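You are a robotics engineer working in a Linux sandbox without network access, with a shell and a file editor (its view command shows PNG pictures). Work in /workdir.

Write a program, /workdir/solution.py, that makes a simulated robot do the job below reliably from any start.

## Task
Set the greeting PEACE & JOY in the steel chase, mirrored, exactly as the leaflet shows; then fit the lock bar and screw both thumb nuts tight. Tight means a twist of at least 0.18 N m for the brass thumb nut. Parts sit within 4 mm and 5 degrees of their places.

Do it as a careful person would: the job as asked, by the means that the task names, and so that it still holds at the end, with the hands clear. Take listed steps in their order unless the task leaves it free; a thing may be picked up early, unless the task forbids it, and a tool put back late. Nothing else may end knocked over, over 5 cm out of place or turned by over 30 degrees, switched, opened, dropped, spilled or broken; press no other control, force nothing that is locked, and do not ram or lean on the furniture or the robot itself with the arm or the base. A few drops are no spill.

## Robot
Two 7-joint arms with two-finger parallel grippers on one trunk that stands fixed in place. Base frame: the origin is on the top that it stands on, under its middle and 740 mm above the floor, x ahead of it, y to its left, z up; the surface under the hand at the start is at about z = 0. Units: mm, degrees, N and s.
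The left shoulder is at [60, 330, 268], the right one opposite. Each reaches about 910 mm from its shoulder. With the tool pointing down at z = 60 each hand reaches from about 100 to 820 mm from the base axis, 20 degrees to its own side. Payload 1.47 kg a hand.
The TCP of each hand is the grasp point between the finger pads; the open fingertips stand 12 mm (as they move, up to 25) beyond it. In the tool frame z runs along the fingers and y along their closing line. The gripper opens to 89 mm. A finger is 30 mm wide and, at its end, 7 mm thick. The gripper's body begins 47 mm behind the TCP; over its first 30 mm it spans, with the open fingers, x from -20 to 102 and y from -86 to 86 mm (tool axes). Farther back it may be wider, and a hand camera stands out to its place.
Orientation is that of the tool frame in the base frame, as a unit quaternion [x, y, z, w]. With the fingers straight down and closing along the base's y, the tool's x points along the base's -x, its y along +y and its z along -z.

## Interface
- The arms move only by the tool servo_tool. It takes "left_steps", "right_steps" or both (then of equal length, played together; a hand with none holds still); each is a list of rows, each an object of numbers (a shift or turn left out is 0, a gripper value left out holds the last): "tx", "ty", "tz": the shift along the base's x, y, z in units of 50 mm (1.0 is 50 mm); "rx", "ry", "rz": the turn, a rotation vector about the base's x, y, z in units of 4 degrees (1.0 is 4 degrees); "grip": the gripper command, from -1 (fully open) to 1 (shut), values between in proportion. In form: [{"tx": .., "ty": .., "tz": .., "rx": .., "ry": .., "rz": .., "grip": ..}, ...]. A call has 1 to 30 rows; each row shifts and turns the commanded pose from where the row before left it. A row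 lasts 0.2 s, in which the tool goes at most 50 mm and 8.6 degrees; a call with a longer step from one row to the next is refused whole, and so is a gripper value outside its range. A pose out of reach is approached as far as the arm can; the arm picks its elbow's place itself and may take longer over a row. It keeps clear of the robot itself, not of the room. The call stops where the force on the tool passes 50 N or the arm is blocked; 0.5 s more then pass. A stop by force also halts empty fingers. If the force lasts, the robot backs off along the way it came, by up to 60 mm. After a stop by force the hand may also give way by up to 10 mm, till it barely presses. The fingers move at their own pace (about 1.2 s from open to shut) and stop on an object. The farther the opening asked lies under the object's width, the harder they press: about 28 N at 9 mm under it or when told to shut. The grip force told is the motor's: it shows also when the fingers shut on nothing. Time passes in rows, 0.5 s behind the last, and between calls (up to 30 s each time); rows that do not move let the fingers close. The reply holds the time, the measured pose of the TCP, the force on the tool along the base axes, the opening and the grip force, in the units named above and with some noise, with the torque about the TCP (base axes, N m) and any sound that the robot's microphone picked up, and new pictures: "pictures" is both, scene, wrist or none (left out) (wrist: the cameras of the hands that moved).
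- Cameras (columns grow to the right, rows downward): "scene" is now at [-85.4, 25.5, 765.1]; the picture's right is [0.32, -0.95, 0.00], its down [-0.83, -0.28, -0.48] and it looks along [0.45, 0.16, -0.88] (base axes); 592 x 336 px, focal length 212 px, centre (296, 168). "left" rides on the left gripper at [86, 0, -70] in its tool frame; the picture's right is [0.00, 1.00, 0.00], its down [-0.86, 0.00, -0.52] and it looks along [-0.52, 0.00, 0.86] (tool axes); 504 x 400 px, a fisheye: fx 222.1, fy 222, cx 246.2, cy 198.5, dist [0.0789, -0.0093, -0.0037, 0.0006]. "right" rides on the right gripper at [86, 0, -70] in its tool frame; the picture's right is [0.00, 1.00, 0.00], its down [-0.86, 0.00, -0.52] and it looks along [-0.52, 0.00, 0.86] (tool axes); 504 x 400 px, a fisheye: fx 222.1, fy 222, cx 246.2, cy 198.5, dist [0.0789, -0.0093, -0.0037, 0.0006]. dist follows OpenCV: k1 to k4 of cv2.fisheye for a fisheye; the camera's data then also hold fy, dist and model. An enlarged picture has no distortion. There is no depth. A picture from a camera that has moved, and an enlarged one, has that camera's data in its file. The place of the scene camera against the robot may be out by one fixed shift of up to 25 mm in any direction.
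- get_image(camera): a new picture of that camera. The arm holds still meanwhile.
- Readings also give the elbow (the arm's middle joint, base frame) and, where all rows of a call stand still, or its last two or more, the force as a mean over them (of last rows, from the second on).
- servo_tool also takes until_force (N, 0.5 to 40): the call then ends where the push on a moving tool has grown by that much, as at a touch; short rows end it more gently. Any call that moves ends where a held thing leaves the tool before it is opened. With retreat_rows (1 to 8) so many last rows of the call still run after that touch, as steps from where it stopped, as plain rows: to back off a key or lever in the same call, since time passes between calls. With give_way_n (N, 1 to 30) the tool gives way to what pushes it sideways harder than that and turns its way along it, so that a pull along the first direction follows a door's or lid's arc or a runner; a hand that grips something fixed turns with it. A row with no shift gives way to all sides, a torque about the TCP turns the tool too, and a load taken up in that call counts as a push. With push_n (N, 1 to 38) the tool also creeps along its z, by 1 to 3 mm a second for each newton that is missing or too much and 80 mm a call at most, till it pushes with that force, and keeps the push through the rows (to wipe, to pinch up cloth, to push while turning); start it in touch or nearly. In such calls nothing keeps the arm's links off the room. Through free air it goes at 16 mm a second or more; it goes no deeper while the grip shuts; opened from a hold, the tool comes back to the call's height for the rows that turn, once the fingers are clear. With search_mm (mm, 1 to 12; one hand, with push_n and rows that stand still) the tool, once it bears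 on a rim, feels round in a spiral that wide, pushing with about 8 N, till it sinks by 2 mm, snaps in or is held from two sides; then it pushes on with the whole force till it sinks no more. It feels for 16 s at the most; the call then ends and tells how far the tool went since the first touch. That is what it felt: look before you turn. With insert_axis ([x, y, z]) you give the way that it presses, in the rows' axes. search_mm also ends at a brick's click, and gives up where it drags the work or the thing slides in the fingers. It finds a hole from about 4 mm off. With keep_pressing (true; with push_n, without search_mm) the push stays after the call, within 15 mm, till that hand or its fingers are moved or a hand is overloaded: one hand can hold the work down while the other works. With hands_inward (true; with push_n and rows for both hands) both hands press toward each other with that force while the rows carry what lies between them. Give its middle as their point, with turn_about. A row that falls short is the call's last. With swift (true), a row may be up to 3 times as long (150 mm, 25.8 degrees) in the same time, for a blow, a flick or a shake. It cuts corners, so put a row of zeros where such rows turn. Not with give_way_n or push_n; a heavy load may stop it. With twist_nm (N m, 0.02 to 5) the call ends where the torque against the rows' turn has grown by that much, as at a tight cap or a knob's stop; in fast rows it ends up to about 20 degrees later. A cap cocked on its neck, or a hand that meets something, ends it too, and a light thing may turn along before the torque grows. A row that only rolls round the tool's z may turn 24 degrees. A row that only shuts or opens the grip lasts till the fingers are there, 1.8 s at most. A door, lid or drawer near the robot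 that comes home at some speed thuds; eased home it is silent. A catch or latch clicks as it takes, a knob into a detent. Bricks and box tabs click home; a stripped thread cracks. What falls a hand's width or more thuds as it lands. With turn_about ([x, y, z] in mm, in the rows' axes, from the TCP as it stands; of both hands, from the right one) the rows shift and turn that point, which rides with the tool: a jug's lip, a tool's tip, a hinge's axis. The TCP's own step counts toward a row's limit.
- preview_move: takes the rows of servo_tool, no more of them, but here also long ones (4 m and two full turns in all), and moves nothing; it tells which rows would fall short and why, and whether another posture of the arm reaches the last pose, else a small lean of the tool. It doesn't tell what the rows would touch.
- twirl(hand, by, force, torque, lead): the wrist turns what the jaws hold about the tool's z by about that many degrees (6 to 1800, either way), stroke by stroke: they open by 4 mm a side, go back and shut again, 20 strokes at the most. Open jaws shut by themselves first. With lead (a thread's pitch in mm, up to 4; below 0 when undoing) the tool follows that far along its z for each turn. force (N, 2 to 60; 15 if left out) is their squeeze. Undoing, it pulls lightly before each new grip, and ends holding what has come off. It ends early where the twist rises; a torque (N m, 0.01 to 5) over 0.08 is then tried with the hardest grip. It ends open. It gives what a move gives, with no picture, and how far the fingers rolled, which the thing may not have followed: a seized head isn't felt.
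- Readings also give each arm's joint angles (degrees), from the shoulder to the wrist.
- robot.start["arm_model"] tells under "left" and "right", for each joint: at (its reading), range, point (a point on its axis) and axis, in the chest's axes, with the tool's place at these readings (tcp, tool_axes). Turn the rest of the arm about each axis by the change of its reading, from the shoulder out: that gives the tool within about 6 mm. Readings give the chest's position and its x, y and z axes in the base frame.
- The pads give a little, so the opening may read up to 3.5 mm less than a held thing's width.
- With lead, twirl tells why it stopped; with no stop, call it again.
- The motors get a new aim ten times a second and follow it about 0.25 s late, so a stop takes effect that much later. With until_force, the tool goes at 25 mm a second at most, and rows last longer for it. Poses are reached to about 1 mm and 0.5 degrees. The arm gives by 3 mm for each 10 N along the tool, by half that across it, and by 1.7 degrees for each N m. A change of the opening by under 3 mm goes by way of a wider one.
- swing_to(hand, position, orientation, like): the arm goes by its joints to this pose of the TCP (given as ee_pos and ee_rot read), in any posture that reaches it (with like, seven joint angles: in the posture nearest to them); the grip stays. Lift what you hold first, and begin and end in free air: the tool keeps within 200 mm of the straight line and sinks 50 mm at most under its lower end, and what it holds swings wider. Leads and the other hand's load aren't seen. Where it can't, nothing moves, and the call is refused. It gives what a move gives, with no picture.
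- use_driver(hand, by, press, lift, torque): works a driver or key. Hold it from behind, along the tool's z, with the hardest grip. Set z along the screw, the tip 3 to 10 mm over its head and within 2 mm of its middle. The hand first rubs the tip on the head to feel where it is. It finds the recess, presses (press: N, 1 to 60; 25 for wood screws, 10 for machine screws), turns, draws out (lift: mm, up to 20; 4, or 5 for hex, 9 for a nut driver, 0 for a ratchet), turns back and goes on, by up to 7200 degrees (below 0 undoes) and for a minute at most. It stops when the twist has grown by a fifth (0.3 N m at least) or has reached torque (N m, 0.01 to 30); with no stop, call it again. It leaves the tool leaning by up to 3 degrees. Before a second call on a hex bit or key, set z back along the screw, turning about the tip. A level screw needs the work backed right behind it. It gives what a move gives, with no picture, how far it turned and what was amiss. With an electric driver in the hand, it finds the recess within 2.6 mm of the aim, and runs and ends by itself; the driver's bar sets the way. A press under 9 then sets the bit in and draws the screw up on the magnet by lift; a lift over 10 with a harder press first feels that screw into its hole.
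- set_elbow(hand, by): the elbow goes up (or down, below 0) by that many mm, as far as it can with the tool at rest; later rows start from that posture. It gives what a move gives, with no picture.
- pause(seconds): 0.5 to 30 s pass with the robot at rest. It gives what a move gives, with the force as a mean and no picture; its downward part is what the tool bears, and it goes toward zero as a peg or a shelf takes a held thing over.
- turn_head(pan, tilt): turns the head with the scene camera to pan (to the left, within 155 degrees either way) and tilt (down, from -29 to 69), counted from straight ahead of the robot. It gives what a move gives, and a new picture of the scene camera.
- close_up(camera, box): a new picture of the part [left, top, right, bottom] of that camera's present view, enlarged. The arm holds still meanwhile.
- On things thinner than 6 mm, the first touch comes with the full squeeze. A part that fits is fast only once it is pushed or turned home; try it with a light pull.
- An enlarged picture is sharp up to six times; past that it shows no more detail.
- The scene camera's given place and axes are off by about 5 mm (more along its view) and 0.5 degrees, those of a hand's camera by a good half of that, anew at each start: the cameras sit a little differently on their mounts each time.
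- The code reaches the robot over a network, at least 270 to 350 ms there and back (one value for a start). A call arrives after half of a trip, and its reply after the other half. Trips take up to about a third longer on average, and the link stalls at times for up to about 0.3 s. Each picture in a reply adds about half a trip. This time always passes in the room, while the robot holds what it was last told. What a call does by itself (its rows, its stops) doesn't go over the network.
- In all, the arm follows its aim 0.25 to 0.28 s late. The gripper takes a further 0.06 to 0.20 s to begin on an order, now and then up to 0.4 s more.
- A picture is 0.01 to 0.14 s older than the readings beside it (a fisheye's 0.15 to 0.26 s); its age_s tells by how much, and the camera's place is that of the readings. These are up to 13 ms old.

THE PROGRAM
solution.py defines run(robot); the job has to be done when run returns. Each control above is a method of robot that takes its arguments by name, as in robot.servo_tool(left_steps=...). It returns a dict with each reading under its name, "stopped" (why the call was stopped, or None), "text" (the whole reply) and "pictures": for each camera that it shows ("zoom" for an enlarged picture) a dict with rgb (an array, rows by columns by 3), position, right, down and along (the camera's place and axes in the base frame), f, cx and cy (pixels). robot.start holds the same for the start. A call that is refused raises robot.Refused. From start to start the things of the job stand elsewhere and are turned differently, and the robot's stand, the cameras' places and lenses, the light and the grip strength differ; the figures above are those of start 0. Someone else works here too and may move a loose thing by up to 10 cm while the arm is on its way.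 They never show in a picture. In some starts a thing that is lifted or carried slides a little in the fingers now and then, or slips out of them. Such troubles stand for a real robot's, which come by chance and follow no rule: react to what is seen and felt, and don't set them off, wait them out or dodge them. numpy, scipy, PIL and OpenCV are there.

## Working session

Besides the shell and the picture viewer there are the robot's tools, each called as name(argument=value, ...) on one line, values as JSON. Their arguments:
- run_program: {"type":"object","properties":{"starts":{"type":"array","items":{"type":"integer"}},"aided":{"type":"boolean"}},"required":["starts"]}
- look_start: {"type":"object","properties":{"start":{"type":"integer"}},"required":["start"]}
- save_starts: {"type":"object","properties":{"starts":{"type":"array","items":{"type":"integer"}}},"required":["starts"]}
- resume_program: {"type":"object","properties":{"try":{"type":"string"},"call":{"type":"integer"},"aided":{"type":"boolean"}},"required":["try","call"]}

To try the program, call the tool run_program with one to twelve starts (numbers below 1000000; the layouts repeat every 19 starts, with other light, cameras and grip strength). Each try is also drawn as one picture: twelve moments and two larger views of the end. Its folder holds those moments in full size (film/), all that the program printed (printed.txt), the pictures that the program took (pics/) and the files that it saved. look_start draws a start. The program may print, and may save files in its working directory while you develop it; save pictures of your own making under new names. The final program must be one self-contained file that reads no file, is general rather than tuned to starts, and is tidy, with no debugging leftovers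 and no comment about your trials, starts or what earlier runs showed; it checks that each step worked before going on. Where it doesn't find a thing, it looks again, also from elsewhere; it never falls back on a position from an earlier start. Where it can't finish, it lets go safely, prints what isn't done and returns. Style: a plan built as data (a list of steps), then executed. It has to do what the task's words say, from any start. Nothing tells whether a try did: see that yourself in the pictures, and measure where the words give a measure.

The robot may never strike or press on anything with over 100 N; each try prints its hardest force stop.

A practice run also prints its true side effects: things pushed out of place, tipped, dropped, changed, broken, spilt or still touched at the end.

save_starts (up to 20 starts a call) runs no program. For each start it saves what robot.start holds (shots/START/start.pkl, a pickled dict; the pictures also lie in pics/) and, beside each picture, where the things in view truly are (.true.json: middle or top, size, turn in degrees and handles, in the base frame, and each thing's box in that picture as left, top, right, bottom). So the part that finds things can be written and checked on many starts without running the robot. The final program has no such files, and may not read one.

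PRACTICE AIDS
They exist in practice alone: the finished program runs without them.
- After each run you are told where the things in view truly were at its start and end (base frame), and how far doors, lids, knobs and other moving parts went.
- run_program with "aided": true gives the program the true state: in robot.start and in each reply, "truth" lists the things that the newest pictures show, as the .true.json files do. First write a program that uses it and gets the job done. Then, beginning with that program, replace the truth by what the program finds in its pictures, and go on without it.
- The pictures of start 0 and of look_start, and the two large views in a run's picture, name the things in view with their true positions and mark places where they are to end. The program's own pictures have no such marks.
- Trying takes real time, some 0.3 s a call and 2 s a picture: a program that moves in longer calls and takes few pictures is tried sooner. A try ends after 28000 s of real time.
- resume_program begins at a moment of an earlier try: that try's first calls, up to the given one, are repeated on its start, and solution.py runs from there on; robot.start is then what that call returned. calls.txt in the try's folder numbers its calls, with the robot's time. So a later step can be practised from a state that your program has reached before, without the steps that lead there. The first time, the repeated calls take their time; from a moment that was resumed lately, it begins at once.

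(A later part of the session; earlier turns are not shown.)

```bash
cd /workdir && grep -E "PRINT|==|star|tree" runs/025_start61/out.txt | head -24 | cut -c1-150; cat dev/src/45_search.py | sed -n 1,215p; diff <(sed -n '/^def find_type/,/^def find_parts/p' runs/025_start61/solution.py) <(sed -n '/^def find_type/,/^def find_parts/p' dev/sol.py) | head -40
```

```text
== find the chase and all parts cpu 0
   v8 sees ['tree'] (360.0 -77.6 0.0|-60.4 0.0 0.0) d (0.0 -0.0 0.0|0.0 0.0 0.0) a 0.83 
   v8 sees ['star'] (424.9 404.8 0.0|121.2 0.0 0.0) d (0.0 -0.0 0.0|-0.0 0.0 0.0) a 0.78 
   v8 sees ['tree'] (182.9 -86.7 0.0|98.3 0.0 0.0) d (-0.2 -0.0 0.0|-0.3 0.0 0.0) a 0.46 
   v60 sees ['tree'] (359.8 -77.6 0.0|-60.1 0.0 0.0) d (-0.1 -0.2 0.0|0.3 0.0 0.0) a 0.78 
   v60 sees ['star'] (425.2 404.8 0.0|-59.1 0.0 0.0) d (0.2 0.3 0.0|-0.3 0.0 0.0) a 0.86 
   v60 sees ['tree'] (182.3 -86.3 0.0|98.4 0.0 0.0) d (0.5 0.6 0.0|0.1 0.0 0.0) a 0.37 
   v108 sees ['tree'] (182.9 -85.2 0.0|96.8 0.0 0.0) d (0.0 -0.0 0.0|-0.0 0.0 0.0) a 0.48 
   v108 sees ['star'] (176.1 -96.0 12.1|0.6 2.0 -1.7) d (0.1 -1.0 0.1|0.6 2.0 -1.7) a 0.14 in chase (253.8 -103.6 12.1|84.4 2.0 -1.7)
   FALLEN [108, 113, 120] star [176. -95.  12.] ('(183.0 -87.2 -0.3|-83.4 -0.2 -0.7)', 'lean 1', 'in chase', '(245.8 -95.8 -0.3|0.4 -0.2 -0.7)')
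== set star as block 1 of line 1 cpu 39
   v127 sees ['star'] (424.9 404.6 0.0|-58.9 0.0 0.0) d (0.0 -0.4 0.0|0.2 0.0 0.0) a 0.91 
   v131 sees ['star'] (425.0 404.6 0.0|-59.0 0.0 0.0) d (0.1 0.0 0.0|-0.1 0.0 0.0) a 0.90 
   v137 fit_held ['star'] (270.9 257.1 44.4|-83.4 0.1 -0.2) d (0.6 -0.5 0.7|0.3 -0.7 -0.0) a 0.84 in chase (-87.0 28.7 44.4|0.4 0.1 -0.2)
   v137 fit_held star d (0.6 -0.5 0.7|0.3 -0.7 -0.0) a 0.84
   v146 sees ['star'] (269.9 259.6 8.0|-83.9 0.0 0.0) d (-0.4 -0.5 0.0|-0.1 0.0 0.0) a 0.92 in chase (-90.0 27.9 8.0|-0.1 0.0 0.0)
== set E as block 2 of line 1 cpu 39
== set C as block 3 of line 1 cpu 40
== set A as block 4 of line 1 cpu 40
== set E as block 5 of line 1 cpu 41
== set P as block 6 of line 1 cpu 42
== set star as block 7 of line 1 cpu 43
   v328 sees ['star'] (183.2 -87.4 0.0|-83.8 0.0 0.0) d (0.2 0.0 0.0|-0.4 0.0 0.0) a 0.96 
   v332 sees ['star'] (183.3 -87.7 0.0|-83.9 0.0 0.0) d (0.3 0.0 0.0|-0.0 0.0 0.0) a 0.88 


# ---------------------------------------------------------------------------------------------
# Vision: finding things in a plan view of the table
# ---------------------------------------------------------------------------------------------

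CELL = 1.5

# The share of a shape's edges that must be seen where a pose puts them: for a thing that is
# expected there, and for one that has fallen.
AGREED, CONVINCING = 0.45, 0.6


class Plan:
    """Views merged on a level plane; rows run along the base's x and columns along its y."""

    def __init__(self, views, area, height, cell, feature):
        (x_low, y_low), (x_high, y_high) = area
        grid = np.meshgrid(np.arange(x_low, x_high, cell), np.arange(y_low, y_high, cell),
                           [height], indexing="ij")
        self.points, self.cell = np.concatenate(grid, axis=2), cell
        total, weight = 0.0, 1e-9
        for view in views:
            sight = self.points - view.camera()[:3, 3]
            shown = view.shows(self.points, view.fingers).astype(np.uint8)
            shown = cv2.erode(shown, np.ones((5, 5), np.uint8))
            trust = (shown * unit(sight)[..., 2] ** 12)[..., None]
            blur = 0.4 * cell * view.focal / abs(sight[0, 0, 2])
            total = total + trust * feature(view.colours(view.project(self.points), blur), view)
            weight = weight + trust
        self.image = (total / weight).astype(np.float32)
        self.seen = weight[..., 0] > 1e-6

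    def correlate(self, template):
        pad = len(template) // 2
        padded = np.pad(self.image, ((pad, pad), (pad, pad), (0, 0)))
        return cv2.matchTemplate(padded, template, cv2.TM_CCORR)

    def peaks(self, score, least, spacing, most):
        """The cells of the highest scores, at least spacing apart."""
        score, cells = score.copy(), []
        while len(cells) < most and score.max() > least:
            cell = np.unravel_index(score.argmax(), score.shape)
            score[np.linalg.norm(self.points - self.points[cell], axis=2) < spacing] = -np.inf
            cells.append(cell)
        return cells


def slopes_of(colours):
    """The change of log colour from cell to cell along x and along y."""
    image = cv2.GaussianBlur(np.log(colours + 12), (0, 0), 0.6)
    return cv2.Sobel(image, -1, 0, 1) / 8, cv2.Sobel(image, -1, 1, 0) / 8


def edge_feature(colours, view):
    """Edges as vectors of twice their direction, so that either polarity counts alike."""
    dx, dy = slopes_of(colours)
    doubled = np.dstack([(dx * dx - dy * dy).mean(2), (2 * dx * dy).mean(2)])
    return doubled / (np.linalg.norm(doubled, axis=2, keepdims=True) + 0.02 ** 2)


def rise_feature(colours, view):
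    """Edges as vectors toward their brighter side."""
    rise = np.dstack([slope.mean(2) for slope in slopes_of(colours)])
    return rise / (np.linalg.norm(rise, axis=2, keepdims=True) + 0.03)


def lightness(colours):
    """A lightness in which every glyph, black, red or green, is dark on its wood."""
    return np.minimum(0.8 * colours[..., 0], colours[..., 1])


def ink_feature(colours, view):
    """Lightness, and warmth against the grey table."""
    colours = view.balanced(colours)
    warmth = (colours[..., 0] - colours[..., 2]) / colours.sum(axis=2)
    return np.dstack([lightness(colours), warmth])


def outline_template(shape, yaw, cell):
    """The edge_feature of a shape's top face, scaled so that a perfect match scores one."""
    top = shape.edges[abs(shape.edges[:, 2] - shape.face) < 0.7]
    turn = frame(yaw=yaw)
    half = int(np.hypot(*shape.size[:2]) / 2 / cell) + 2
    cells = np.round(transform(turn, top[:, :3])[:, :2] / cell).astype(int) + half
    x, y, _ = transform(turn, top[:, 3:6]).T
    template = np.zeros((2 * half + 1, 2 * half + 1, 2), np.float32)
    np.add.at(template, tuple(cells.T), np.c_[y * y - x * x, -2 * x * y] / len(top))
    return template


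def find_by_outline(views, kind, area, least, allowed=True):
    """Upright things of one kind whose outline scores at least so much, the best first."""
    shape = SHAPES[kind]
    cell = 2 * CELL if kind == "chase" else CELL
    plan = Plan(views, area, shape.face, cell, edge_feature)
    yaws = np.arange(0, shape.period or 1, np.degrees(2.5 * cell / np.hypot(*shape.size[:2])))
    scores = np.array([plan.correlate(outline_template(shape, yaw, cell)) for yaw in yaws])
    for row, column in plan.peaks(scores.max(0) * allowed, least, 22, 6):
        x, y, _ = plan.points[row, column]
        pose = frame(x, y, 0, yaws[scores[:, row, column].argmax()])
        pose, agreement = fit(views, shape, pose, reaches=(2 * cell, 2, 1.2, 1.2))
        if agreement > AGREED or kind == "chase":
            yield Part(kind, pose)


@lru_cache(maxsize=None)
def glyph_templates(cell, half):
    """Every glyph at every tenth degree: labels, patterns of zero mean and unit length, masks."""
    labels, patterns, masks, fine, size = [], [], [], 6, 2 * half + 1

    def drawn(outlines, yaw):
        canvas = np.zeros((size * fine, size * fine), np.float32)
        turned = [np.array(line) @ frame(yaw=yaw)[:2, :2].T for line in outlines]
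        corners = [np.round(line[:, ::-1] * fine / cell + (size * fine - 1) / 2) for line in turned]
        cv2.fillPoly(canvas, [line.astype(np.int32) for line in corners], 1.0)
        canvas = cv2.GaussianBlur(canvas, (0, 0), 0.5 * fine)
        return cv2.resize(canvas, (size, size), interpolation=cv2.INTER_AREA).ravel()

    for kind in GLYPHS:
        x, y = WIDTHS[kind] / 2, BLOCK_LENGTH / 2
        for yaw in range(0, SHAPES[kind].period, 10):
            mask = drawn([rectangle(-x, -y, x, y)], yaw) > 0.8
            pattern = -drawn(glyph_outlines(kind), yaw)
            labels.append((kind, yaw))
            patterns.append(unit((pattern - pattern[mask].mean()) * mask))
            masks.append(mask)
    return labels, np.array(patterns, np.float32), np.array(masks, np.float32)


def face_sightings(views, kind, pose, hiders=()):
    """For each view of a block's face: its colours, where they should be ink, and its slant."""
    x, y = np.meshgrid(np.arange(1, WIDTHS[kind] - 0.9, 0.5) - WIDTHS[kind] / 2,
                       np.arange(1, BLOCK_LENGTH - 0.9, 0.5) - BLOCK_LENGTH / 2)
    points = transform(pose, np.dstack([x, y, np.full_like(x, BLOCK_HEIGHT)]))
    for view in views:
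        shown = view.shows(points, [*view.fingers, *hiders])
        sight = unit(transform(inverse(pose), view.camera()[:3, 3]) - (0, 0, BLOCK_HEIGHT))
        if shown.mean() > 0.5 and sight[2] > 0.1:
            ink = np.zeros(x.shape, np.float32)
            for height in np.linspace(0, GLYPH_TOP - BLOCK_HEIGHT, 7):
                origin = (x[0, 0], y[0, 0]) + height * sight[:2] / sight[2]
                corners = [np.round((line - origin) * 16).astype(np.int32)
                           for line in glyph_outlines(kind)]
                cv2.fillPoly(ink, corners, 1.0, shift=3)
            colours = view.balanced(view.colours(view.project(points)))
            yield colours[shown], cv2.GaussianBlur(ink, (0, 0), 1.0)[shown], sight[2] * shown.mean()


def likeness(views, kind, pose):
    """The correlation of what the views show on a type block's face with its glyph."""
    total, weight = 0.0, 1e-9
    for colours, ink, slant in face_sightings(views, kind, pose):
        shade = -lightness(colours)
        total += slant ** 8 * unit(shade - shade.mean()) @ unit(ink - ink.mean())
        weight += slant ** 8
    return float(total / weight)


def inking(views, kind, pose, hiders):
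    """By how many square millimetres ink outweighs bare wood where a pose puts a glyph."""
    total = 0.0
    for colours, ink, slant in face_sightings(views, kind, pose, hiders):
        wooden = -np.diff(colours).max(axis=1) > 0.03 * colours.sum(axis=1)
        total += slant * ink @ np.where(wooden, -0.25, 0.25)
    return total


def find_type(views, plan, allowed):
    """The type blocks that stand face up in a plan of ink_feature."""
    half = 17
    labels, patterns, masks = glyph_templates(plan.cell, half)
    windows = np.lib.stride_tricks.sliding_window_view(
        np.pad(plan.image[..., 0], half), (2 * half + 1, 2 * half + 1))

    def scores(rows, columns):
        patches = windows[rows, columns].reshape(len(rows), -1)
        spread = patches ** 2 @ masks.T - (patches @ masks.T) ** 2 / masks.sum(1)
        return patches @ patterns.T / np.sqrt(np.maximum(spread, 0) + 0.5)

    best = np.zeros(allowed.shape, np.float32)
    cells = np.argwhere(allowed)
    for first in range(0, len(cells), 4000):
        rows, columns = cells[first:first + 4000].T
        best[rows, columns] = scores(rows, columns).max(1)
    blocks = []
    for row, column in plan.peaks(best, 0.6, 10, 40):
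        kind, yaw = labels[scores([row], [column]).argmax()]
        pose = frame(*plan.points[row, column, :2], 0, yaw)
        if all(apart(pose, block.pose) > 18 for block in blocks):
            pose, agreement = fit(views, SHAPES[kind], pose)
            if agreement > AGREED and likeness(views, kind, pose) > 0.55:
                blocks.append(Part(kind, pose))
    return blocks


def bore_shade(views, nut):
    """How light the middle of a nut's head is against the ring round it; a knob has no bore."""
    rings = np.array([np.c_[circle(radius), np.full(16, NUT_SIZE[2] - 1)] for radius in (1, 7)])
    points = transform(nut.pose, rings)
    shades = [view.colours(view.project(points))[..., 0] for view in views
              if view.shows(points, view.fingers).all()]
    return min((bore.mean() / np.percentile(ring, 20) for bore, ring in shades), default=1.0)


def is_upturned(views, nut):
    """Whether what looks like an upright nut is rather one that stands on its head."""
    poses = nut.pose, nut.pose @ frame(z=NUT_SIZE[2], roll=180)
    upright, upturned = (fit(views, nut.shape, pose)[1] for pose in poses)
    return upturned > upright


def find_parts(views, area, taken):
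    """The kit's parts that stand upright on the table within an area, outside the boxes taken."""
    plan = Plan(views, area, SHAPES["E"].face, CELL, ink_feature)
37a38,44
> def is_upturned(views, nut):
>     """Whether what looks like an upright nut is rather one that stands on its head."""
>     poses = nut.pose, nut.pose @ frame(z=NUT_SIZE[2], roll=180)
>     upright, upturned = (fit(views, nut.shape, pose)[1] for pose in poses)
>     return upturned > upright
> 
> 
```

```bash
cd /workdir && ls dev dev/src && cmp solution.py dev/final_v4.py; wc -l solution.py dev/final_v4.py; diff -r dev/src dev/src_v4; cat dev/build.sh; cat dev/x10.py; cat dev/x11.py
```

```text
dev:
W.pkl
a.png
b.png
ba.py
ba_x.npy
base.py
build.sh
cam.py
debug.py
e1.py
e2.py
e3.py
e4.py
e5.py
e6.py
ed.py
final_v3.py
final_v4.py
glyphs.json
kin.py
lay.pkl
lay.png
lay.py
marg.py
mock.py
mont.py
q.py
q2.py
sc.png
sc2.png
sol.py
src
src_v1
src_v2a
src_v2b
src_v2c
src_v2d
src_v3
src_v4
stats1.py
surv.py
t.py
t1.py
t10.py
t11.py
t12.py
t13.py
t14.py
t15.py
t16.py
t2.py
t3.py
t4.py
t5.py
t6.py
t7.py
t8.py
t9.py
vw.py
walls.py
x1.py
x10.py
x11.py
x2.py
x3.py
x4.py
x5.py
x6.py
x7.py
x8.py
x9.py

dev/src:
10_head.py
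15_glyphs.py
20_geometry.py
30_shapes.py
40_vision.py
45_search.py
47_fallen.py
50_hand.py
60_bench.py
70_handling.py
80_job.py
  2172 solution.py
  2172 dev/final_v4.py
  4344 total
diff -r dev/src/60_bench.py dev/src_v4/60_bench.py
39d38
<         self.bad_spots = deque(maxlen=6)   # from which parts have had to be moved aside
diff -r dev/src/70_handling.py dev/src_v4/70_handling.py
225c225
<     """Stand a part in a fresh place where it can be taken with one of the next holds (hand, grip).
---
>     """Stand a part in a free place where it can be taken with one of the next holds (hand, grip).
230,232c230
<         efforts = (effort(bench, hand, part, grip, [pose]) for hand, grip in next_holds)
<         return (all(apart(pose, spot) > 70 for spot in (part.pose, *bench.bad_spots))
<                 and any(needed < 0.92 for needed in efforts))
---
>         return any(effort(bench, hand, part, grip, [pose]) < 0.92 for hand, grip in next_holds)
242d239
<     bench.bad_spots.append(part.pose)
#!/bin/bash
# -n: only dev/sol.py ; -f: final (no logging) ; default: with logging
cd /workdir/dev; cat src/*.py > sol.py; python3 -c "import sol" || exit 1
case "$1" in -n) ;; -f) cp sol.py ../solution.py;; *) cat sol.py debug.py $1 > ../solution.py;; esac
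def _setup(robot,L):
    robot.start = dict(_pk.load(open('/workdir/shots/%d/start.pkl'%L,'rb')), **{k:v for k,v in robot.start.items() if k!='pictures'})
    lay=_pk.load(open('/workdir/dev/lay.pkl','rb'))[L]
    bench=Bench(robot); _S['bench']=bench
    return bench,lay
_reaches=Hand.reaches
def _reaches2(self,poses):
    r=_reaches(self,poses)
    if not r: _log('     poses',self.side,*[_p(p,True) for p in poses])
    return r
Hand.reaches=_reaches2
def _run(robot):
    bench,lay=_setup(robot,4)
    bench.make_way(); bench.survey(STATIONS[0])
    for i in range(4): bench.enter(Part(LINES[0][i],bench.chase.pose@frame(home_x(0,i),LINE_Y[0],BED_Z)))
    bench.lost=[Part('E',frame(140,139))]
    plan=build_plan()
    for k in range(_S.get('steps',3)):
        step=next(step for step in plan if not step.is_done(bench))
        if len(bench.lines[0])>4: return _bi.print('E set after',k,'steps')
        carry_out(bench,step)

class _Got(Exception): pass
def _run(robot):
    global pick, put_down, move_aside
    _S['cap']=6000; _S['secs']=5000; _S['quiet']=True
    lays=_pk.load(open('/workdir/dev/lay.pkl','rb')); rng=np.random.default_rng()
    bench=Bench(robot); _S['bench']=bench; bench.make_way()
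    for h in bench.hands: h.grip(49); h.raise_elbow()
    readings=bench.hands[0].readings; st=dict(aside=False,moves=0)
    def fpick(bench,hand,part,grip):
        if not st['aside']: raise _Got()
        bench.loose.remove(part); st['kind']=part.kind; st['moves']+=1
        _log('  PICK',hand.side,_p(part.pose@grip.pose,True))
    def fput(bench,hand,poses):
        p=Part(st['kind'],poses[0]); p.pose=shifted(p.pose,(0,0,-p.corners()[:,2].min())); bench.enter(p); _log('  PUT',_p(p.pose)); return p
    real=move_aside
    def faside(*a):
        st['aside']=True
        try: return real(*a)
        finally: st['aside']=False
    pick,put_down,move_aside=fpick,fput,faside
    order=[*LINES[0],*LINES[1],'bar','nut','nut']; res=Counter(); t0=_tm.time(); bad=[]
    while _tm.time()-t0<420:
        L=int(rng.integers(19)); k=int(rng.integers(17)); kind=order[k]
        bench=Bench(robot); _S['bench']=bench; bench.hands[0].readings.update(readings)
        bench.chase=Part('chase',lays[L]['chase']); bench.leaflet=frame(490,bench.chase.pose[1,3]-30)
        for kk,p in lays[L]['loose']: bench.recognise(Part(kk,p))
        bench.leaflet[0,3]=max(490,max(p.middle[0] for p in bench.loose if abs(p.middle[1]-bench.leaflet[1,3])<230)+35)
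        at=[frame(home_x(l,i),LINE_Y[l],BED_Z) for l in (0,1) for i in range(7)]+[frame(STUD_X,0,BED_Z)]+[frame(STUD_X,y,BAR_TOP) for y in STUD_Y]
        for j in range(k+1):
            same=[p for p in bench.loose if p.kind==order[j]]; src=same[rng.integers(len(same))]; bench.loose.remove(src)
            if j<k: bench.enter(Part(order[j],bench.chase.pose@at[j]))
        u=rng.random()**2; xy=src.middle[:2]*(1-u)+u*(bench.chase.pose@at[k])[:2,3]+rng.normal(size=2)*22
        s=stances(src); s=s[rng.integers(len(s))] if kind!='bar' else s[0]
        part=Part(kind,frame(*xy,0,rng.uniform(0,360))@s); part.pose[2,3]-=part.corners()[:,2].min()
        pts=transform(part.pose,hull(part.shape))
        if min(b.distance(pts).min() for b in bench.things()+bench.furniture()[2:])<0.5 or min(h.post.distance(pts).min() for h in bench.hands)<-7: continue
        bench.lost=[src]; bench.recognise(part); first=part.pose.copy(); st['moves']=0; result='loop'
        _log('CASE',L,k,kind,_p(first))
        try:
            for n in range(10):
                if fallen_parts(bench):
                    stand_up_fallen(bench); bench.recognise(bench.lost[0])
                elif k<14: set_block(bench,k//7,k%7)
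                elif k==14: fit_bar(bench)
                else: start_nut(bench,STUD_Y[k-15])
        except _Got: result=st['moves']
        except Setback: result='stuck%d'%st['moves']
        res[result]+=1; _log('RESULT',result,L,k,kind,_p(first),'lean %.0f'%lean_of(first),'in chase',_p(inverse(bench.chase.pose)@first))
        if isinstance(result,str): bad.append(dict(result=result,k=k,kind=kind,first=first,chase=bench.chase.pose,leaflet=bench.leaflet,span=bench.span,parts=[(p.kind,p.pose) for p in bench.fitted()+bench.loose+bench.lost]))
    _pk.dump(bad,open('bad.pkl','wb')); _bi.print(dict(res))
```

```bash
cd /workdir/dev/src && cat 10_head.py 60_bench.py
```

```text
"""Set PEACE & JOY in the steel chase, fit the lock bar and tighten both thumb nuts.

The job is the list of steps that build_plan() returns; run() executes it. Lengths are in mm,
angles in degrees, and a pose is a 4 x 4 matrix in the base frame. A part's own frame has its
origin in the middle of its foot, x along the line of type, y toward the glyph's top and z up.
"""
from collections import Counter, deque
from dataclasses import dataclass, replace
from functools import lru_cache
from itertools import islice, product
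from typing import Callable

import cv2
import numpy as np
from scipy.ndimage import gaussian_filter1d
from scipy.spatial.transform import Rotation

# ---------------------------------------------------------------------------------------------
# The kit
# ---------------------------------------------------------------------------------------------

# The leaflet's two lines, each from the chase's closed end, and their channels' middles.
LINES = (
    ("star", "E", "C", "A", "E", "P", "star"),
    ("spacer", "tree", "Y", "O", "J", "&", "spacer"),
)
LINE_Y = (28.5, -28.5)
WIDTHS = {"P": 25, "E": 23, "A": 33, "C": 27, "&": 35, "J": 19, "O": 31, "Y": 29,
          "star": 30, "tree": 26, "spacer": 25}
BLOCK_LENGTH, BLOCK_HEIGHT, GLYPH_TOP = 36.0, 20.0, 23.0
BED_Z, RAIL_Z, STUD_Z = 8.0, 18.0, 32.0
WALL_X, RAIL_END_X, STUD_X = -105.0, 86.0, 101.7
STUD_Y = (40.0, -40.0)
BAR_SIZE = (28.0, 124.0, 12.0)
NUT_SIZE = (26.0, 26.0, 24.0)
BAR_TOP, THREAD_Z = BED_Z + BAR_SIZE[2], 26.0   # a nut rests at THREAD_Z till it is turned
LEAFLET_WIDTH, LEAFLET_LENGTH, LEAFLET_SLOPE = 420.0, 297.0, 60.0


def home_x(line, index):
    """Where the middle of a block belongs along the chase."""
    widths = [WIDTHS[kind] for kind in LINES[line]]
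    return WALL_X + sum(widths[:index]) + widths[index] / 2


def leeway(line, index):
    """How far short of home a block may stay and still leave room to put the next one in."""
    kind, *following = LINES[line][index:]
    if not following:
        return 0.0
    return RAIL_END_X + 4 - WIDTHS[following[0]] - WIDTHS[kind] / 2 - home_x(line, index)



# ---------------------------------------------------------------------------------------------
# The bench: what lies where, and how the hands get about on it
# ---------------------------------------------------------------------------------------------

TABLE = ((20, -200), (620, 720))
CARRY = 43.0
TABLE_TOP = Box(frame(), (-2000, -2000, -500), (2000, 2000, 0))

# Places from which the hands look over the table, as x, y, yaw and pitch; one list for each round.
STATION_Z = 230.0
STATIONS = (
    {"right": ((410, 160, 0, -8), (410, -20, 0, -8), (300, 20, -90, 0), (190, -10, -179, 0),
               (170, 150, -179, -8)),
     "left": ((410, 350, -5, -8), (410, 500, 0, -8), (330, 330, -90, 0), (300, 490, -90, 15),
              (280, 320, -180, 0), (180, 520, -180, -8))},
    {"right": ((380, 90, -90, 0), (380, -60, -120, 0), (220, -50, -90, 0), (200, 90, 100, 0),
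               (330, 170, 130, 0)),
     "left": ((420, 280, -40, -8), (420, 450, -30, -8), (380, 520, 90, -8), (210, 510, 90, -8),
              (290, 420, -150, -8))},
)
RESTS = {"left": frame(300, 495, 230, -145) @ DOWN, "right": frame(300, -270, 270, -165) @ DOWN}


class Bench:
    def __init__(self, robot):
        self.robot = robot
        readings = dict(robot.start)
        self.hands = [Hand(robot, side, readings) for side in ("right", "left")]
        self.chase = self.leaflet = None
        self.loose = []           # parts not yet fitted
        self.lost = []            # parts as they were last known, before they fell or were moved
        self.lines = [[], []]     # blocks in the chase
        self.bar = None           # once on the studs
        self.nuts = {}            # by the y of their studs
        self.checked = set()      # what has been found in order
        self.failed_grasps = deque(maxlen=3)
        self.bad_spots = deque(maxlen=6)   # from which parts have had to be moved aside
        self.span = (-130.0, 625.0)   # the kit's share of the bench, along y

    # What lies where

    def furniture(self):
        """Boxes for the unknown ground on both sides of the kit and for the leaflet's easel."""
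        boxes = [Box(frame(), (-500, self.span[1], -10), (1000, 2000, 1000)),
                 Box(frame(), (-500, -2000, -10), (1000, self.span[0], 140))]
        if self.leaflet is not None:
            half = LEAFLET_WIDTH / 2 + 8
            sheet = self.leaflet @ frame(pitch=-LEAFLET_SLOPE)
            boxes.append(Box(sheet, (-100, -half, -130), (LEAFLET_LENGTH, half, 3)))
        return boxes

    def places(self):
        """The fitted parts, each with its final place in the chase."""
        places = {block: frame(home_x(line, index), LINE_Y[line], BED_Z)
                  for line, blocks in enumerate(self.lines) for index, block in enumerate(blocks)}
        if self.bar:
            places[self.bar] = frame(STUD_X, 0, BED_Z)
        return places | {nut: frame(STUD_X, y, BAR_TOP) for y, nut in self.nuts.items()}

    def stud_places(self, kind):
        """Where in the chase a part may have come to hang on free studs."""
        if kind == "nut":
            return [frame(STUD_X, y, THREAD_Z) for y in STUD_Y if y not in self.nuts]
        return [frame(STUD_X, 0, z) for z in (BED_Z, BAR_TOP) if kind == "bar"]

    def fitted(self):
        return list(self.places())

    def missing(self):
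        kit = Counter([*LINES[0], *LINES[1], "bar", "nut", "nut"])
        return list((kit - Counter(part.kind for part in self.loose + self.fitted())).elements())

    def things(self, *but):
        """Boxes for the chase and the parts."""
        parts = [self.chase, *self.fitted(), *self.loose]
        return [box for part in parts if part and part not in but for box in part.boxes()]

    def obstacles(self, *but):
        return [*self.furniture(), *(hand.post for hand in self.hands), *self.things(*but)]

    def in_chase(self, part):
        return inverse(self.chase.pose) @ part.pose

    def put_chase(self, pose):
        """Enter a new pose of the chase, and with it of all that is fitted in it."""
        for part in self.fitted():
            part.pose = pose @ self.in_chase(part)
        self.chase = Part("chase", pose)

    def sits(self, part, place):
        """Whether a part is well within the tolerance of a place in the chase."""
        error = inverse(place) @ self.in_chase(part)
        turn = wrapped(yaw_of(error), part.shape.period) if part.shape.period else 0
        return (apart(error, frame()) < 3.0 and abs(error[2, 3]) < 4.5
                and abs(turn) < 3.5 and lean_of(error) < 5)

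    def enter(self, part):
        """Record a part that has been seen: as fitted if it sits where it is due, else as loose."""
        x, y, z = self.in_chase(part)[:3, 3]
        line = int(y < 0)
        blocks, index = self.lines[line], len(self.lines[line])
        if LINES[line][index:index + 1] == (part.kind,):
            short = max(x - home_x(line, index), 0)
            if self.sits(part, frame(home_x(line, index) + short, LINE_Y[line], BED_Z)):
                for earlier, block in enumerate(blocks):
                    pushed = min(self.in_chase(block)[0, 3], home_x(line, earlier) + short)
                    block.pose = self.chase.pose @ frame(pushed, LINE_Y[line], BED_Z)
                if short < leeway(line, index) + 3:
                    blocks.append(part)
        elif part.kind == "bar":
            if self.sits(part, frame(STUD_X, 0, np.clip(z, BED_Z, BAR_TOP + 2))):
                self.bar, part.pose = part, self.chase.pose @ frame(STUD_X, 0, BED_Z)
        elif part.kind == "nut" and self.bar:
            if self.sits(part, frame(STUD_X, STUD_Y[line], np.clip(z, BAR_TOP, THREAD_Z))):
                self.nuts[STUD_Y[line]] = part
        if part.stands_on_table:
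            part.pose = frame(*part.middle[:2], 0, yaw_of(part.pose))
        elif part.kind == "nut" and 45 < lean_of(part.pose) < 135:   # it is round: take y as level
            part.pose = frame(*part.pose[:3, 3], heading(part.pose[:, 2]), lean_of(part.pose))
        if part not in self.fitted():
            self.loose.append(part)

    def lose(self, part):
        """Record that a part is not where it was; in a line, nor are those behind it trusted."""
        gone = [part]
        for blocks in self.lines:
            if part in blocks:
                gone, blocks[:] = blocks[blocks.index(part):], blocks[:blocks.index(part)]
        self.loose = [other for other in self.loose if other is not part]
        self.bar = None if self.bar is part else self.bar
        self.nuts = {y: nut for y, nut in self.nuts.items() if nut is not part}
        self.lost += gone

    def reconsider(self, parts):
        """Have parts looked for anew, and let the grasps that failed be tried again."""
        self.failed_grasps.clear()
        for part in parts:
            self.lose(part)

    # Getting about

    def strain(self, hand, pose):
        """How near a pose is to the limits of an arm's reach; above 1 it is out of reach."""
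        other = min(arm.wrist_radius(pose) for arm in self.hands if arm is not hand)
        spin = abs(hand.polar(pose)[3])
        return max(hand.cramp(pose), hand.wrist_radius(pose) / 690, 190 / other, spin / 168)

    def routes(self, hand, start, end):
        """Polar corners of clear ways between two poses, the plainest first."""
        boxes = self.obstacles()
        room = min(clearance([start, end], hand.opening, boxes, hand.load) - 0.5, 2.0)
        most_cramp = max(hand.cramp(start), hand.cramp(end), 0.955) + 0.015
        first, last = hand.polar(start), hand.polar(end)
        leans = (1, 0) if abs(np.r_[first[4:], last[4:]]).max() > 10 else (1,)
        detours = product((0, 40, 130), (None, 380, 290, 230), leans, range(3))
        for rise, radius, lean, turn in detours:
            out, back = (corner * (1, 1, 1, 1, lean, lean) for corner in (first, last))
            if radius:
                out[0] = back[0] = radius
            if rise:
                out[2] = back[2] = max(first[2], last[2]) + rise - 39
            turned = ([], [np.r_[out[:3], back[3:]]], [np.r_[back[:3], out[3:]]])[turn]
            corners = [first, out, *turned, back, last]
            poses = [start, *hand.arc(corners)]
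            if (max(map(hand.cramp, poses)) < most_cramp
                    and clearance(poses, hand.opening, [TABLE_TOP, *boxes], hand.load) > room):
                yield corners

    def go(self, hand, end):
        """Take a hand to a pose by a clear way within its reach; False if there is none."""
        for corners in islice(self.routes(hand, hand.pose, end), 10):
            if hand.reaches([*hand.arc(corners, 0.3), end]):
                poses = np.array(hand.arc(corners) or [end])
                for stretch in np.array_split(poses, np.ceil(len(poses) / 8)):
                    hand.move(*stretch)
                    if hand.elbow_swing() > 70:
                        hand.raise_elbow()
                return True
        return False

    def travel(self, hand, end):
        if not self.go(hand, end):
            raise Setback(f"the {hand.side} hand has no clear way to where it is needed")

    def is_resting(self, hand):
        return np.linalg.norm(hand.pose[:3, 3] - RESTS[hand.side][:3, 3]) < 15

    def make_way(self, hand=None):
        """Send all hands but this one to their rests."""
        for other in self.hands:
            if other is not hand and not self.is_resting(other):
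                other.draw_back()
                self.travel(other, RESTS[other.side])

    def viewpoints(self, point, height):
        """Bring a hand to where its camera looks down on a point, each time from another side."""
        boxes, used = self.obstacles(), []
        options = [(hand, frame(*point[:2], height + back, yaw) @ frame(-back) @ DOWN, back)
                   for hand, yaw, back in product(self.hands, range(0, 360, 20), (0, 50, 100))]
        options = [(hand, pose, back) for hand, pose, back in options
                   if self.strain(hand, pose) < 0.93
                   and clearance([pose], LOOKING_OPENING, boxes) > 0]

        def trouble(option):
            hand, pose, back = option
            spin = abs(hand.polar(pose) - hand.polar(hand.pose))[3]
            return 3 * back + spin + 350 * self.is_resting(hand)

        while options:
            options.sort(key=trouble)
            hand, pose, _ = options.pop(0)
            if all(np.linalg.norm(turn_between(pose, other)) > 75 for other in used):
                self.make_way(hand)
                hand.draw_back()
                hand.grip(LOOKING_OPENING)
                if self.go(hand, pose):
                    used.append(pose)
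                    yield hand

    # Finding things

    def tour(self, stations):
        """Pictures of the table from each station, and of each hand's fingers."""
        table, fingers = {}, {}
        for hand in self.hands:
            self.make_way(hand)
            hand.grip(LOOKING_OPENING)
            table[hand] = []
            for x, y, yaw, pitch in stations[hand.side]:
                self.travel(hand, frame(x, y, STATION_Z, yaw, pitch) @ DOWN)
                table[hand].append(hand.look(WIDE_BOX))
                if self.chase is None and hand not in fingers:
                    hand.mount[:] = 0
                    view = hand.look(FINGER_BOX)
                    if calibrate(view):
                        fingers[hand] = view
        return table, fingers

    def survey(self, stations):
        """Look the whole table over and enter the chase and the parts that stand on the table."""
        table, fingers = self.tour(stations)
        views = sum(table.values(), [])
        chase = next(find_by_outline(views, "chase", TABLE, 0.5), None)
        if chase is None:
            return views
        for hand, view in fingers.items():
            calibrate(view, table[hand], chase.pose)
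        self.put_chase(fit(views, chase.shape, chase.pose)[0])
        self.checked.add("chase")
        leaflet = find_leaflet(views, ((380, -250), (640, 700)))
        self.leaflet = self.leaflet if leaflet is None else leaflet
        for part in self.take_stock(views, TABLE, AGREED):
            self.lose(part)
        return views

    def take_stock(self, views, area, least):
        """Enter the parts that stand in an area; returns the known ones that fail to show."""
        unseen = [part for part in self.loose
                  if any(view.shows(part.corners(), view.fingers).all() for view in views)
                  and not self.sees(views, part, least=least)]
        for part in find_parts(views, area, self.things(*unseen)):
            if self.sees(views, part, least=least):
                for moved in [other for other in unseen if other.kind == part.kind][:1]:
                    unseen.remove(moved)
                    self.lose(moved)
                self.recognise(part)
        return unseen

    def recognise(self, part):
        """Enter a part that has turned up; of its like poses it takes the one that it had."""
        known = [lost for lost in self.lost if lost.kind == part.kind]
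        if known:
            self.lost.remove(known[0])
        beside_chase = self.chase.pose @ frame(yaw=90 if part.kind == "bar" else 0)
        part.align_with(known[0].pose if known else beside_chase)
        self.enter(part)
        right, left = (50, 75) if known else (80, 130)   # the kit was laid out with room round it
        y = part.middle[1]
        self.span = min(self.span[0], y - right), max(self.span[1], y + left)

    def seek(self, lost):
        """Look for a part round where it was last: at whatever shows there, then at that place."""
        points = []
        for hand in islice(self.viewpoints(lost.middle, STATION_Z), 1):
            wide, area = [hand.look(WIDE_BOX)], around(lost.middle, 170)
            standing = find_parts(wide, area, self.things())
            points = [part.middle for part in standing if part.kind == lost.kind]
            points += find_warm_spots(wide, area, self.obstacles())
        return any(self.inspect(lost, np.r_[point[:2], 15]) for point in (*points, lost.middle))

    def inspect(self, lost, point):
        """Look at a point from three sides; True if the lost part lies there, in whatever way."""
        wanted = self.missing().count(lost.kind)
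        views = [hand.look_at(point, 115) for hand in islice(self.viewpoints(point, 135), 3)]
        if not views:
            return False
        self.take_stock(views, around(point, 100), CONVINCING)
        if self.missing().count(lost.kind) < wanted:
            return True
        guesses = [lost]
        guesses += [Part(lost.kind, self.chase.pose @ at) for at in self.stud_places(lost.kind)]
        seen = (guess.pose for guess in guesses if self.sees(views, guess, FREE, CONVINCING))
        pose = next(seen, None)
        if pose is None and len(views) > 1:
            near = [box for box in self.things() if box.distance(point) < 150]
            pose = find_fallen(views, lost.kind, point, near)
        if pose is not None:
            self.recognise(Part(lost.kind, pose))
        return pose is not None

    def forme(self):
        """The shape of the chase together with the glyphs that stand in it."""
        edges = [self.chase.shape.edges]
        for block in (*self.lines[0], *self.lines[1]):
            edges.append(block.shape.edges[block.shape.edges[:, 2] >= BLOCK_HEIGHT])
            edges[-1][:, :3] += self.in_chase(block)[:3, 3]
        return replace(self.chase.shape, edges=np.vstack(edges))

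    def track_chase(self, view, hiders=()):
        """Correct the chase's pose; False if it is not where it was."""
        hiders = [*hiders, *(box.at(frame(z=-1)) for box in self.things(self.chase))]
        shapes = [self.forme()]
        if "lines" not in self.checked:
            shapes += [self.chase.shape, SHADED_CHASE]
        fits = (fit([view], shape, self.chase.pose, hiders=hiders) for shape in shapes)
        pose, agreement = max(fits, key=lambda found: found[1])
        if agreement > AGREED:
            self.put_chase(pose)
        return agreement > AGREED or (agreement > 0.33 and apart(pose, self.chase.pose) < 1.5)

    def sees(self, views, part, freedoms=LEVEL, least=AGREED):
        """Whether a part is about where it is known to be; if so its pose is corrected."""
        pose, agreement = fit(views, part.shape, part.pose, freedoms, hiders=self.things(part))
        if agreement > least:
            part.pose = pose
        return agreement > least
```

```bash
cd /workdir/dev/src && cat 70_handling.py
```

```text
# ---------------------------------------------------------------------------------------------
# Handling: choosing a hand and a grip, picking up and putting down
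# ---------------------------------------------------------------------------------------------

STEEPEST_LEAN = 63.0


@dataclass(eq=False)
class Grip:
    pose: np.ndarray   # of the tool in the part's frame
    width: float
    play: float = 9.0
    margin: float = 1.5   # the least room round the fingers as they reach for the part
    awkwardness: float = 0.0

    @property
    def opening(self):
        return self.width + self.play


def fitting_grips(kind):
    """Grips with which a part can be put into the chase.

    The fingers stay above the rails and behind the face with which a block meets its neighbour.
    They point straight down; for a chase too near the arm for that, they lean toward its open end.
    """
    if kind == "bar":
        width, back, tips, yaws = BAR_SIZE[0], 0.0, 4.5, (90, 270)
    elif kind == "nut":
        width, back, tips, yaws = NUT_SIZE[0], 0.0, 10.5, range(0, 360, 30)
    else:
        width, back, tips, yaws = BLOCK_LENGTH, 18 - WIDTHS[kind] / 2, 11.0, (0, 180)
    ends = [(frame(back, 0, tips), 0.0)]
    if kind in WIDTHS:
        ends.append((frame(8, 0, tips - 0.5, pitch=22) @ frame(-15), 1.0))
    return [Grip(end @ frame(0, 0, fingertip(width), yaw) @ DOWN, width, awkwardness=awkwardness)
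            for (end, awkwardness), yaw in product(ends, yaws)]


def pad_areas(shape, fingertips):
    """How many square millimetres of a pad lie on a shape, for each pose of the fingertips."""
    patches = list(product(np.arange(-12, 13, 3), [0], np.arange(-2.75, -11, -1.5)))
    points = np.array([transform(pose, patches) for pose in fingertips])
    return 4.5 * (shape.solids[0].distance(points) < 0).sum(axis=1)


def fetching_grips(part, stance, boxes):
    """For each lean of the hand, its best grip to take a part as it lies into a stance.

    The room kept free round the arms' feet is known only roughly, so they get a wide berth.
    """
    shape, grips = part.shape, []
    posts = [box for box in boxes if isinstance(box, Post)]
    boxes = [TABLE_TOP, *(box for box in boxes if box.distance(part.middle) < 140)]
    backs = (0, 4, -4) + ((8, -8, 12, -12, 16, -16) if shape.period else (7.5, -7.5, 10.5, -10.5))
    offsets = np.array(list(product(backs, [0], np.arange(6, -6.1, -1.5))))
    pinches = np.array([frame(*offset) for offset in offsets])
    weakness = abs(offsets[:, 0]) / 15 + (offsets[:, 2] - 6) ** 2 / 100
    for square, pitch in product(SQUARE_TURNS, (0, 15, -15, 30, -30, 45)):
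        turn, across = square @ frame(pitch=pitch), abs(square[:3, 1]).round()
        width = across @ shape.size
        leans = [lean_of(pose @ turn @ DOWN) for pose in (part.pose, stance)]
        if width > 60 or max(leans) > STEEPEST_LEAN:
            continue
        centre = np.where(across, shape.middle, shape.core)
        tools = frame(*centre) @ turn @ pinches @ frame(z=-fingertip(width))
        shut = np.minimum(clearances(stance @ tools, width, [TABLE_TOP]),
                          clearances(part.pose @ tools, width, boxes))
        shut[pad_areas(shape, frame(*centre) @ turn @ pinches) < 20] = -np.inf
        for play in (9.0, 5.0) if shut.max() > 0.3 else ():
            room = np.min([shut, *(clearances(backed(part.pose @ tools, by), width + play, boxes)
                                   for by in (0, 15))], axis=0)
            berth = clearances(part.pose @ tools, width + play, posts)
            tightness = np.maximum(2.5 - room, 0) / 2 + np.maximum(POST_BERTH - berth, 0) / 4
            costs = np.where(room > 0.3, weakness + tightness, np.inf)
            if costs.min() < np.inf:
                awkwardness = sum(leans) / 40 + costs.min() + (9 - play) / 4
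                grips.append(Grip(tools[costs.argmin()], width, play, 0.0, awkwardness))
                break
    return grips


def effort(bench, hand, part, grip, poses, margin=-0.1):
    """How hard it is for a hand to come down to a part's poses; infinite if it cannot."""
    tools = [pose @ grip.pose for pose in poses]
    worst = max(bench.strain(hand, tool) for tool in tools)
    if worst > 1:
        return np.inf
    approach = [tools[0], backed(tools[0], 26), *hand.way_back(tools[0]), hand.hover(tools[0])]
    room = clearance(approach, grip.opening, bench.obstacles(part))
    return worst + max(4 - room, 0) / 10 if room > margin else np.inf


def has_failed(bench, grasp):
    """Whether the fingers were lately sent to the same places in vain."""
    differences = (inverse(failed) @ grasp for failed in bench.failed_grasps)
    return any(np.linalg.norm(change[:3, 3]) < 3 and abs(change.diagonal()).min() > 0.98
               for change in differences)


def choose(bench, parts, grips, ways):
    """One of the parts, a hand, a grip and the first way (poses for the part) they can manage."""
    holds = [(effort(bench, hand, part, grip, [part.pose], grip.margin) + grip.awkwardness,
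              part, hand, grip)
             for part, hand, grip in product(parts, bench.hands, grips)
             if not has_failed(bench, part.pose @ grip.pose)]
    for cost, part, hand, grip in sorted(holds, key=lambda hold: hold[0]):
        if cost == np.inf:
            break
        grasp = part.pose @ grip.pose
        lifted = hand.raised(grasp, CARRY)
        within_reach = (way for way in ways if effort(bench, hand, part, grip, way) < np.inf)
        for way in islice(within_reach, 12):
            bench.make_way(hand)
            there = next(bench.routes(hand, hand.pose, hand.hover(grasp)), None)
            picking = there and [*hand.arc(there, 0.2), backed(grasp, 26), grasp, lifted]
            if not (picking and hand.reaches(picking)):
                break
            tools = [pose @ grip.pose for pose in way]
            onward = next(bench.routes(hand, lifted, shifted(tools[0], (0, 0, CARRY))), None)
            placing = onward and [*hand.arc(onward, 0.2), *tools, *hand.way_back(tools[-1])]
            if placing and hand.reaches(picking + placing):
                return part, hand, grip, way
    return None


def confirm(bench, hand, part, freedoms=LEVEL):
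    """Make sure that a part is where it is thought to be, and measure its pose."""
    if not bench.sees([hand.look_at(part.middle, 40 + max(part.shape.size) / 2)], part, freedoms):
        bench.lose(part)
        raise Setback(f"the {part.kind} is not where it should be")


def reach_for(bench, hand, part, grip):
    """Bring the open fingers round a part. The grasp counts as failed till the part is lifted."""
    bench.failed_grasps.append(part.pose @ grip.pose)
    bench.travel(hand, hand.hover(part.pose @ grip.pose))
    hand.grip(grip.opening)
    confirm(bench, hand, part)
    grasp = part.pose @ grip.pose
    hand.move(backed(grasp, 26), stride=25)
    hand.settle(backed(grasp, 24), within=0.8)
    touched = hand.feel(grasp, stride=4)
    if touched and transform(inverse(grasp), hand.pose[:3, 3])[2] < -2:
        bench.lose(part)
        raise Setback(f"the fingers met something beside the {part.kind}")
    confirm(bench, hand, part)


def pick(bench, hand, part, grip):
    reach_for(bench, hand, part, grip)
    hand.grip(0)
    if abs(hand.opening - grip.width + 1) > 3.5:
        hand.grip(max(grip.opening, hand.opening + 6))
        bench.lose(part)
        raise Setback(f"the {part.kind} is not squarely between the fingers")
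    bench.loose.remove(part)
    hand.load, hand.load_width = Part(part.kind, inverse(hand.pose) @ part.pose), hand.opening
    lifted = hand.raised(hand.pose, CARRY)
    if not part.stands_on_table and hand.feel(shifted(hand.pose, (0, 0, 25)), force=10, stride=3):
        bench.lose(release(hand))
        raise Setback(f"the {part.kind} is caught on something")
    bench.failed_grasps.clear()
    hand.move(lifted, stride=15)


def release(hand):
    """Let go of the load; returns the part as it was held."""
    part, hand.load = Part(hand.load.kind, hand.pose @ hand.load.pose), None
    hand.grip(hand.load_width + 9)
    return part


def leave(bench, hand, rest, freedoms=LEVEL):
    """Let go of the load at or over a resting pose, draw back, and record where it has stayed."""
    part = release(hand)
    part.pose = shifted(rest, (*(part.pose - rest)[:2, 3], 0))
    hand.draw_back()
    confirm(bench, hand, part, freedoms)
    bench.enter(part)
    return part


def put_down(bench, hand, poses):
    """Stand the load on the table in the first pose to which there is a way; returns the part."""
    for pose in poses:
        if bench.go(hand, shifted(pose, (0, 0, CARRY)) @ inverse(hand.load.pose)):
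            hand.move(shifted(pose, (0, 0, 20)) @ inverse(hand.load.pose), stride=10)
            if not hand.feel(shifted(pose, (0, 0, 5)) @ inverse(hand.load.pose), stride=2.5):
                hand.feel(shifted(pose, (0, 0, -1)) @ inverse(hand.load.pose), stride=1)
            return leave(bench, hand, pose)
    raise Setback(f"there is no clear way to put the {hand.load.kind} down")


def stances(part):
    """The poses in which a part can be left on the table at the origin, upright first.

    A nut taken from standing on its head is let go a little higher, to leave the fingers room.
    """
    poses = [face @ frame(*-part.shape.middle) for face in FACES_DOWN]
    poses = [frame(z=-Part(part.kind, pose).corners()[:, 2].min()) @ pose for pose in poses]
    if part.kind == "nut":
        poses[2:5] = [frame(z=11) @ poses[1]]
    return poses


def free_poses(bench, part, stance):
    """Poses for a part in a stance on the table with room round it, the handiest first."""
    xs, ys = np.arange(140, 460, 15.0), np.arange(bench.span[0] + 80, bench.span[1] - 115, 15.0)
    points = np.array(list(product(xs, ys, [5.0])))
    room = np.min([box.distance(points) for box in bench.obstacles(part)], axis=0)
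    room -= np.hypot(*part.shape.size[:2]) / 2
    order = np.argsort(np.linalg.norm(points - part.middle, axis=1) - 15 * np.minimum(room, 25))
    yaw, spots = turn_between(stance, part.pose)[2], []
    for point in points[order][room[order] > 8]:
        if all(np.linalg.norm(point - spot) > 35 for spot in spots):
            spots.append(point)
    return [frame(x, y, 0, yaw + turn) @ stance
            for x, y, _ in spots for turn in (0, 60, -60, 120, -120, 180)]


def move_aside(bench, part, stance, next_holds):
    """Stand a part in a fresh place where it can be taken with one of the next holds (hand, grip).

    Returns the part in its new place, or None if neither hand can do that.
    """
    def suits(pose):
        efforts = (effort(bench, hand, part, grip, [pose]) for hand, grip in next_holds)
        return (all(apart(pose, spot) > 70 for spot in (part.pose, *bench.bad_spots))
                and any(needed < 0.92 for needed in efforts))

    grips = [grip for grip in fetching_grips(part, stance, bench.obstacles(part))
             if any(bench.strain(hand, part.pose @ grip.pose) <= 1 for hand in bench.hands)]
    poses = islice(filter(suits, free_poses(bench, part, stance)), 90)
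    choice = grips and choose(bench, [part], grips, [[pose] for pose in poses])
    if not choice:
        return None
    _, hand, grip, (pose,) = choice
    pick(bench, hand, part, grip)
    bench.bad_spots.append(part.pose)
    return put_down(bench, hand, [pose])


def bring(bench, kind, ways_in_chase):
    """Take up a part and hold it over the chase; returns the hand and the way it can go on."""
    grips = fitting_grips(kind)
    ways = [[bench.chase.pose @ pose for pose in way] for way in ways_in_chase]
    for moves_left in (2, 1, 0):
        parts = [part for part in bench.loose if part.kind == kind]
        choice = choose(bench, parts, grips, ways)
        if choice:
            break
        holds = [(hand, grip) for hand, grip in product(bench.hands, grips)
                 if any(effort(bench, hand, None, grip, way) < np.inf for way in ways)]
        if not (moves_left and any(move_aside(bench, part, frame(), holds) for part in parts)):
            bench.reconsider(parts)
            raise Setback(f"neither hand can bring the {kind} to its place")
    part, hand, grip, way = choice
    way = [inverse(bench.chase.pose) @ pose for pose in way]
    pick(bench, hand, part, grip)
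    above = bench.chase.pose @ shifted(way[0], (0, 0, CARRY - way[0][2, 3]))
    bench.travel(hand, above @ grip.pose)
    view = hand.look_at(above[:3, 3], 85)
    held, agreement = fit_held(view, hand.load)
    if agreement < AGREED:
        raise Setback(f"the {kind} has shifted in the fingers")
    hand.load.pose = held
    if not bench.track_chase(view, Part(kind, view.tool @ held).boxes()):
        bench.checked.discard("chase")
        raise Setback("the chase is not where it was")
    tools = [bench.chase.pose @ pose @ inverse(held) for pose in way]
    too_low = max((way[0] @ grip.pose)[2, 3] - tools[0][2, 3], 0)
    tools = [shifted(tool, (0, 0, too_low)) for tool in tools]
    room = clearance(tools[:1], grip.width, bench.obstacles())
    if lean_of(held @ grip.pose) > 6 or too_low > 4.5 or room < -1.5:
        raise Setback(f"the {kind} has slid too far in the fingers")
    return hand, tools


def empty_hand(bench, hand):
    """Put down what a hand still holds, or record that it has lost it."""
    if hand.opening < hand.load_width - 5:
        return bench.lose(release(hand))
    part = Part(hand.load.kind, hand.pose @ hand.load.pose)
    hand.move(hand.raised(hand.pose, max(CARRY - part.corners()[:, 2].min(), 0)), stride=10)
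    grip = Grip(inverse(hand.load.pose), hand.opening)
    stance = max(stances(part), key=lambda pose: pose[2, :3] @ part.pose[2, :3])
    poses = (pose for pose in free_poses(bench, part, stance)
             if effort(bench, hand, part, grip, [pose]) < 0.95)
    put_down(bench, hand, islice(poses, 8))
```

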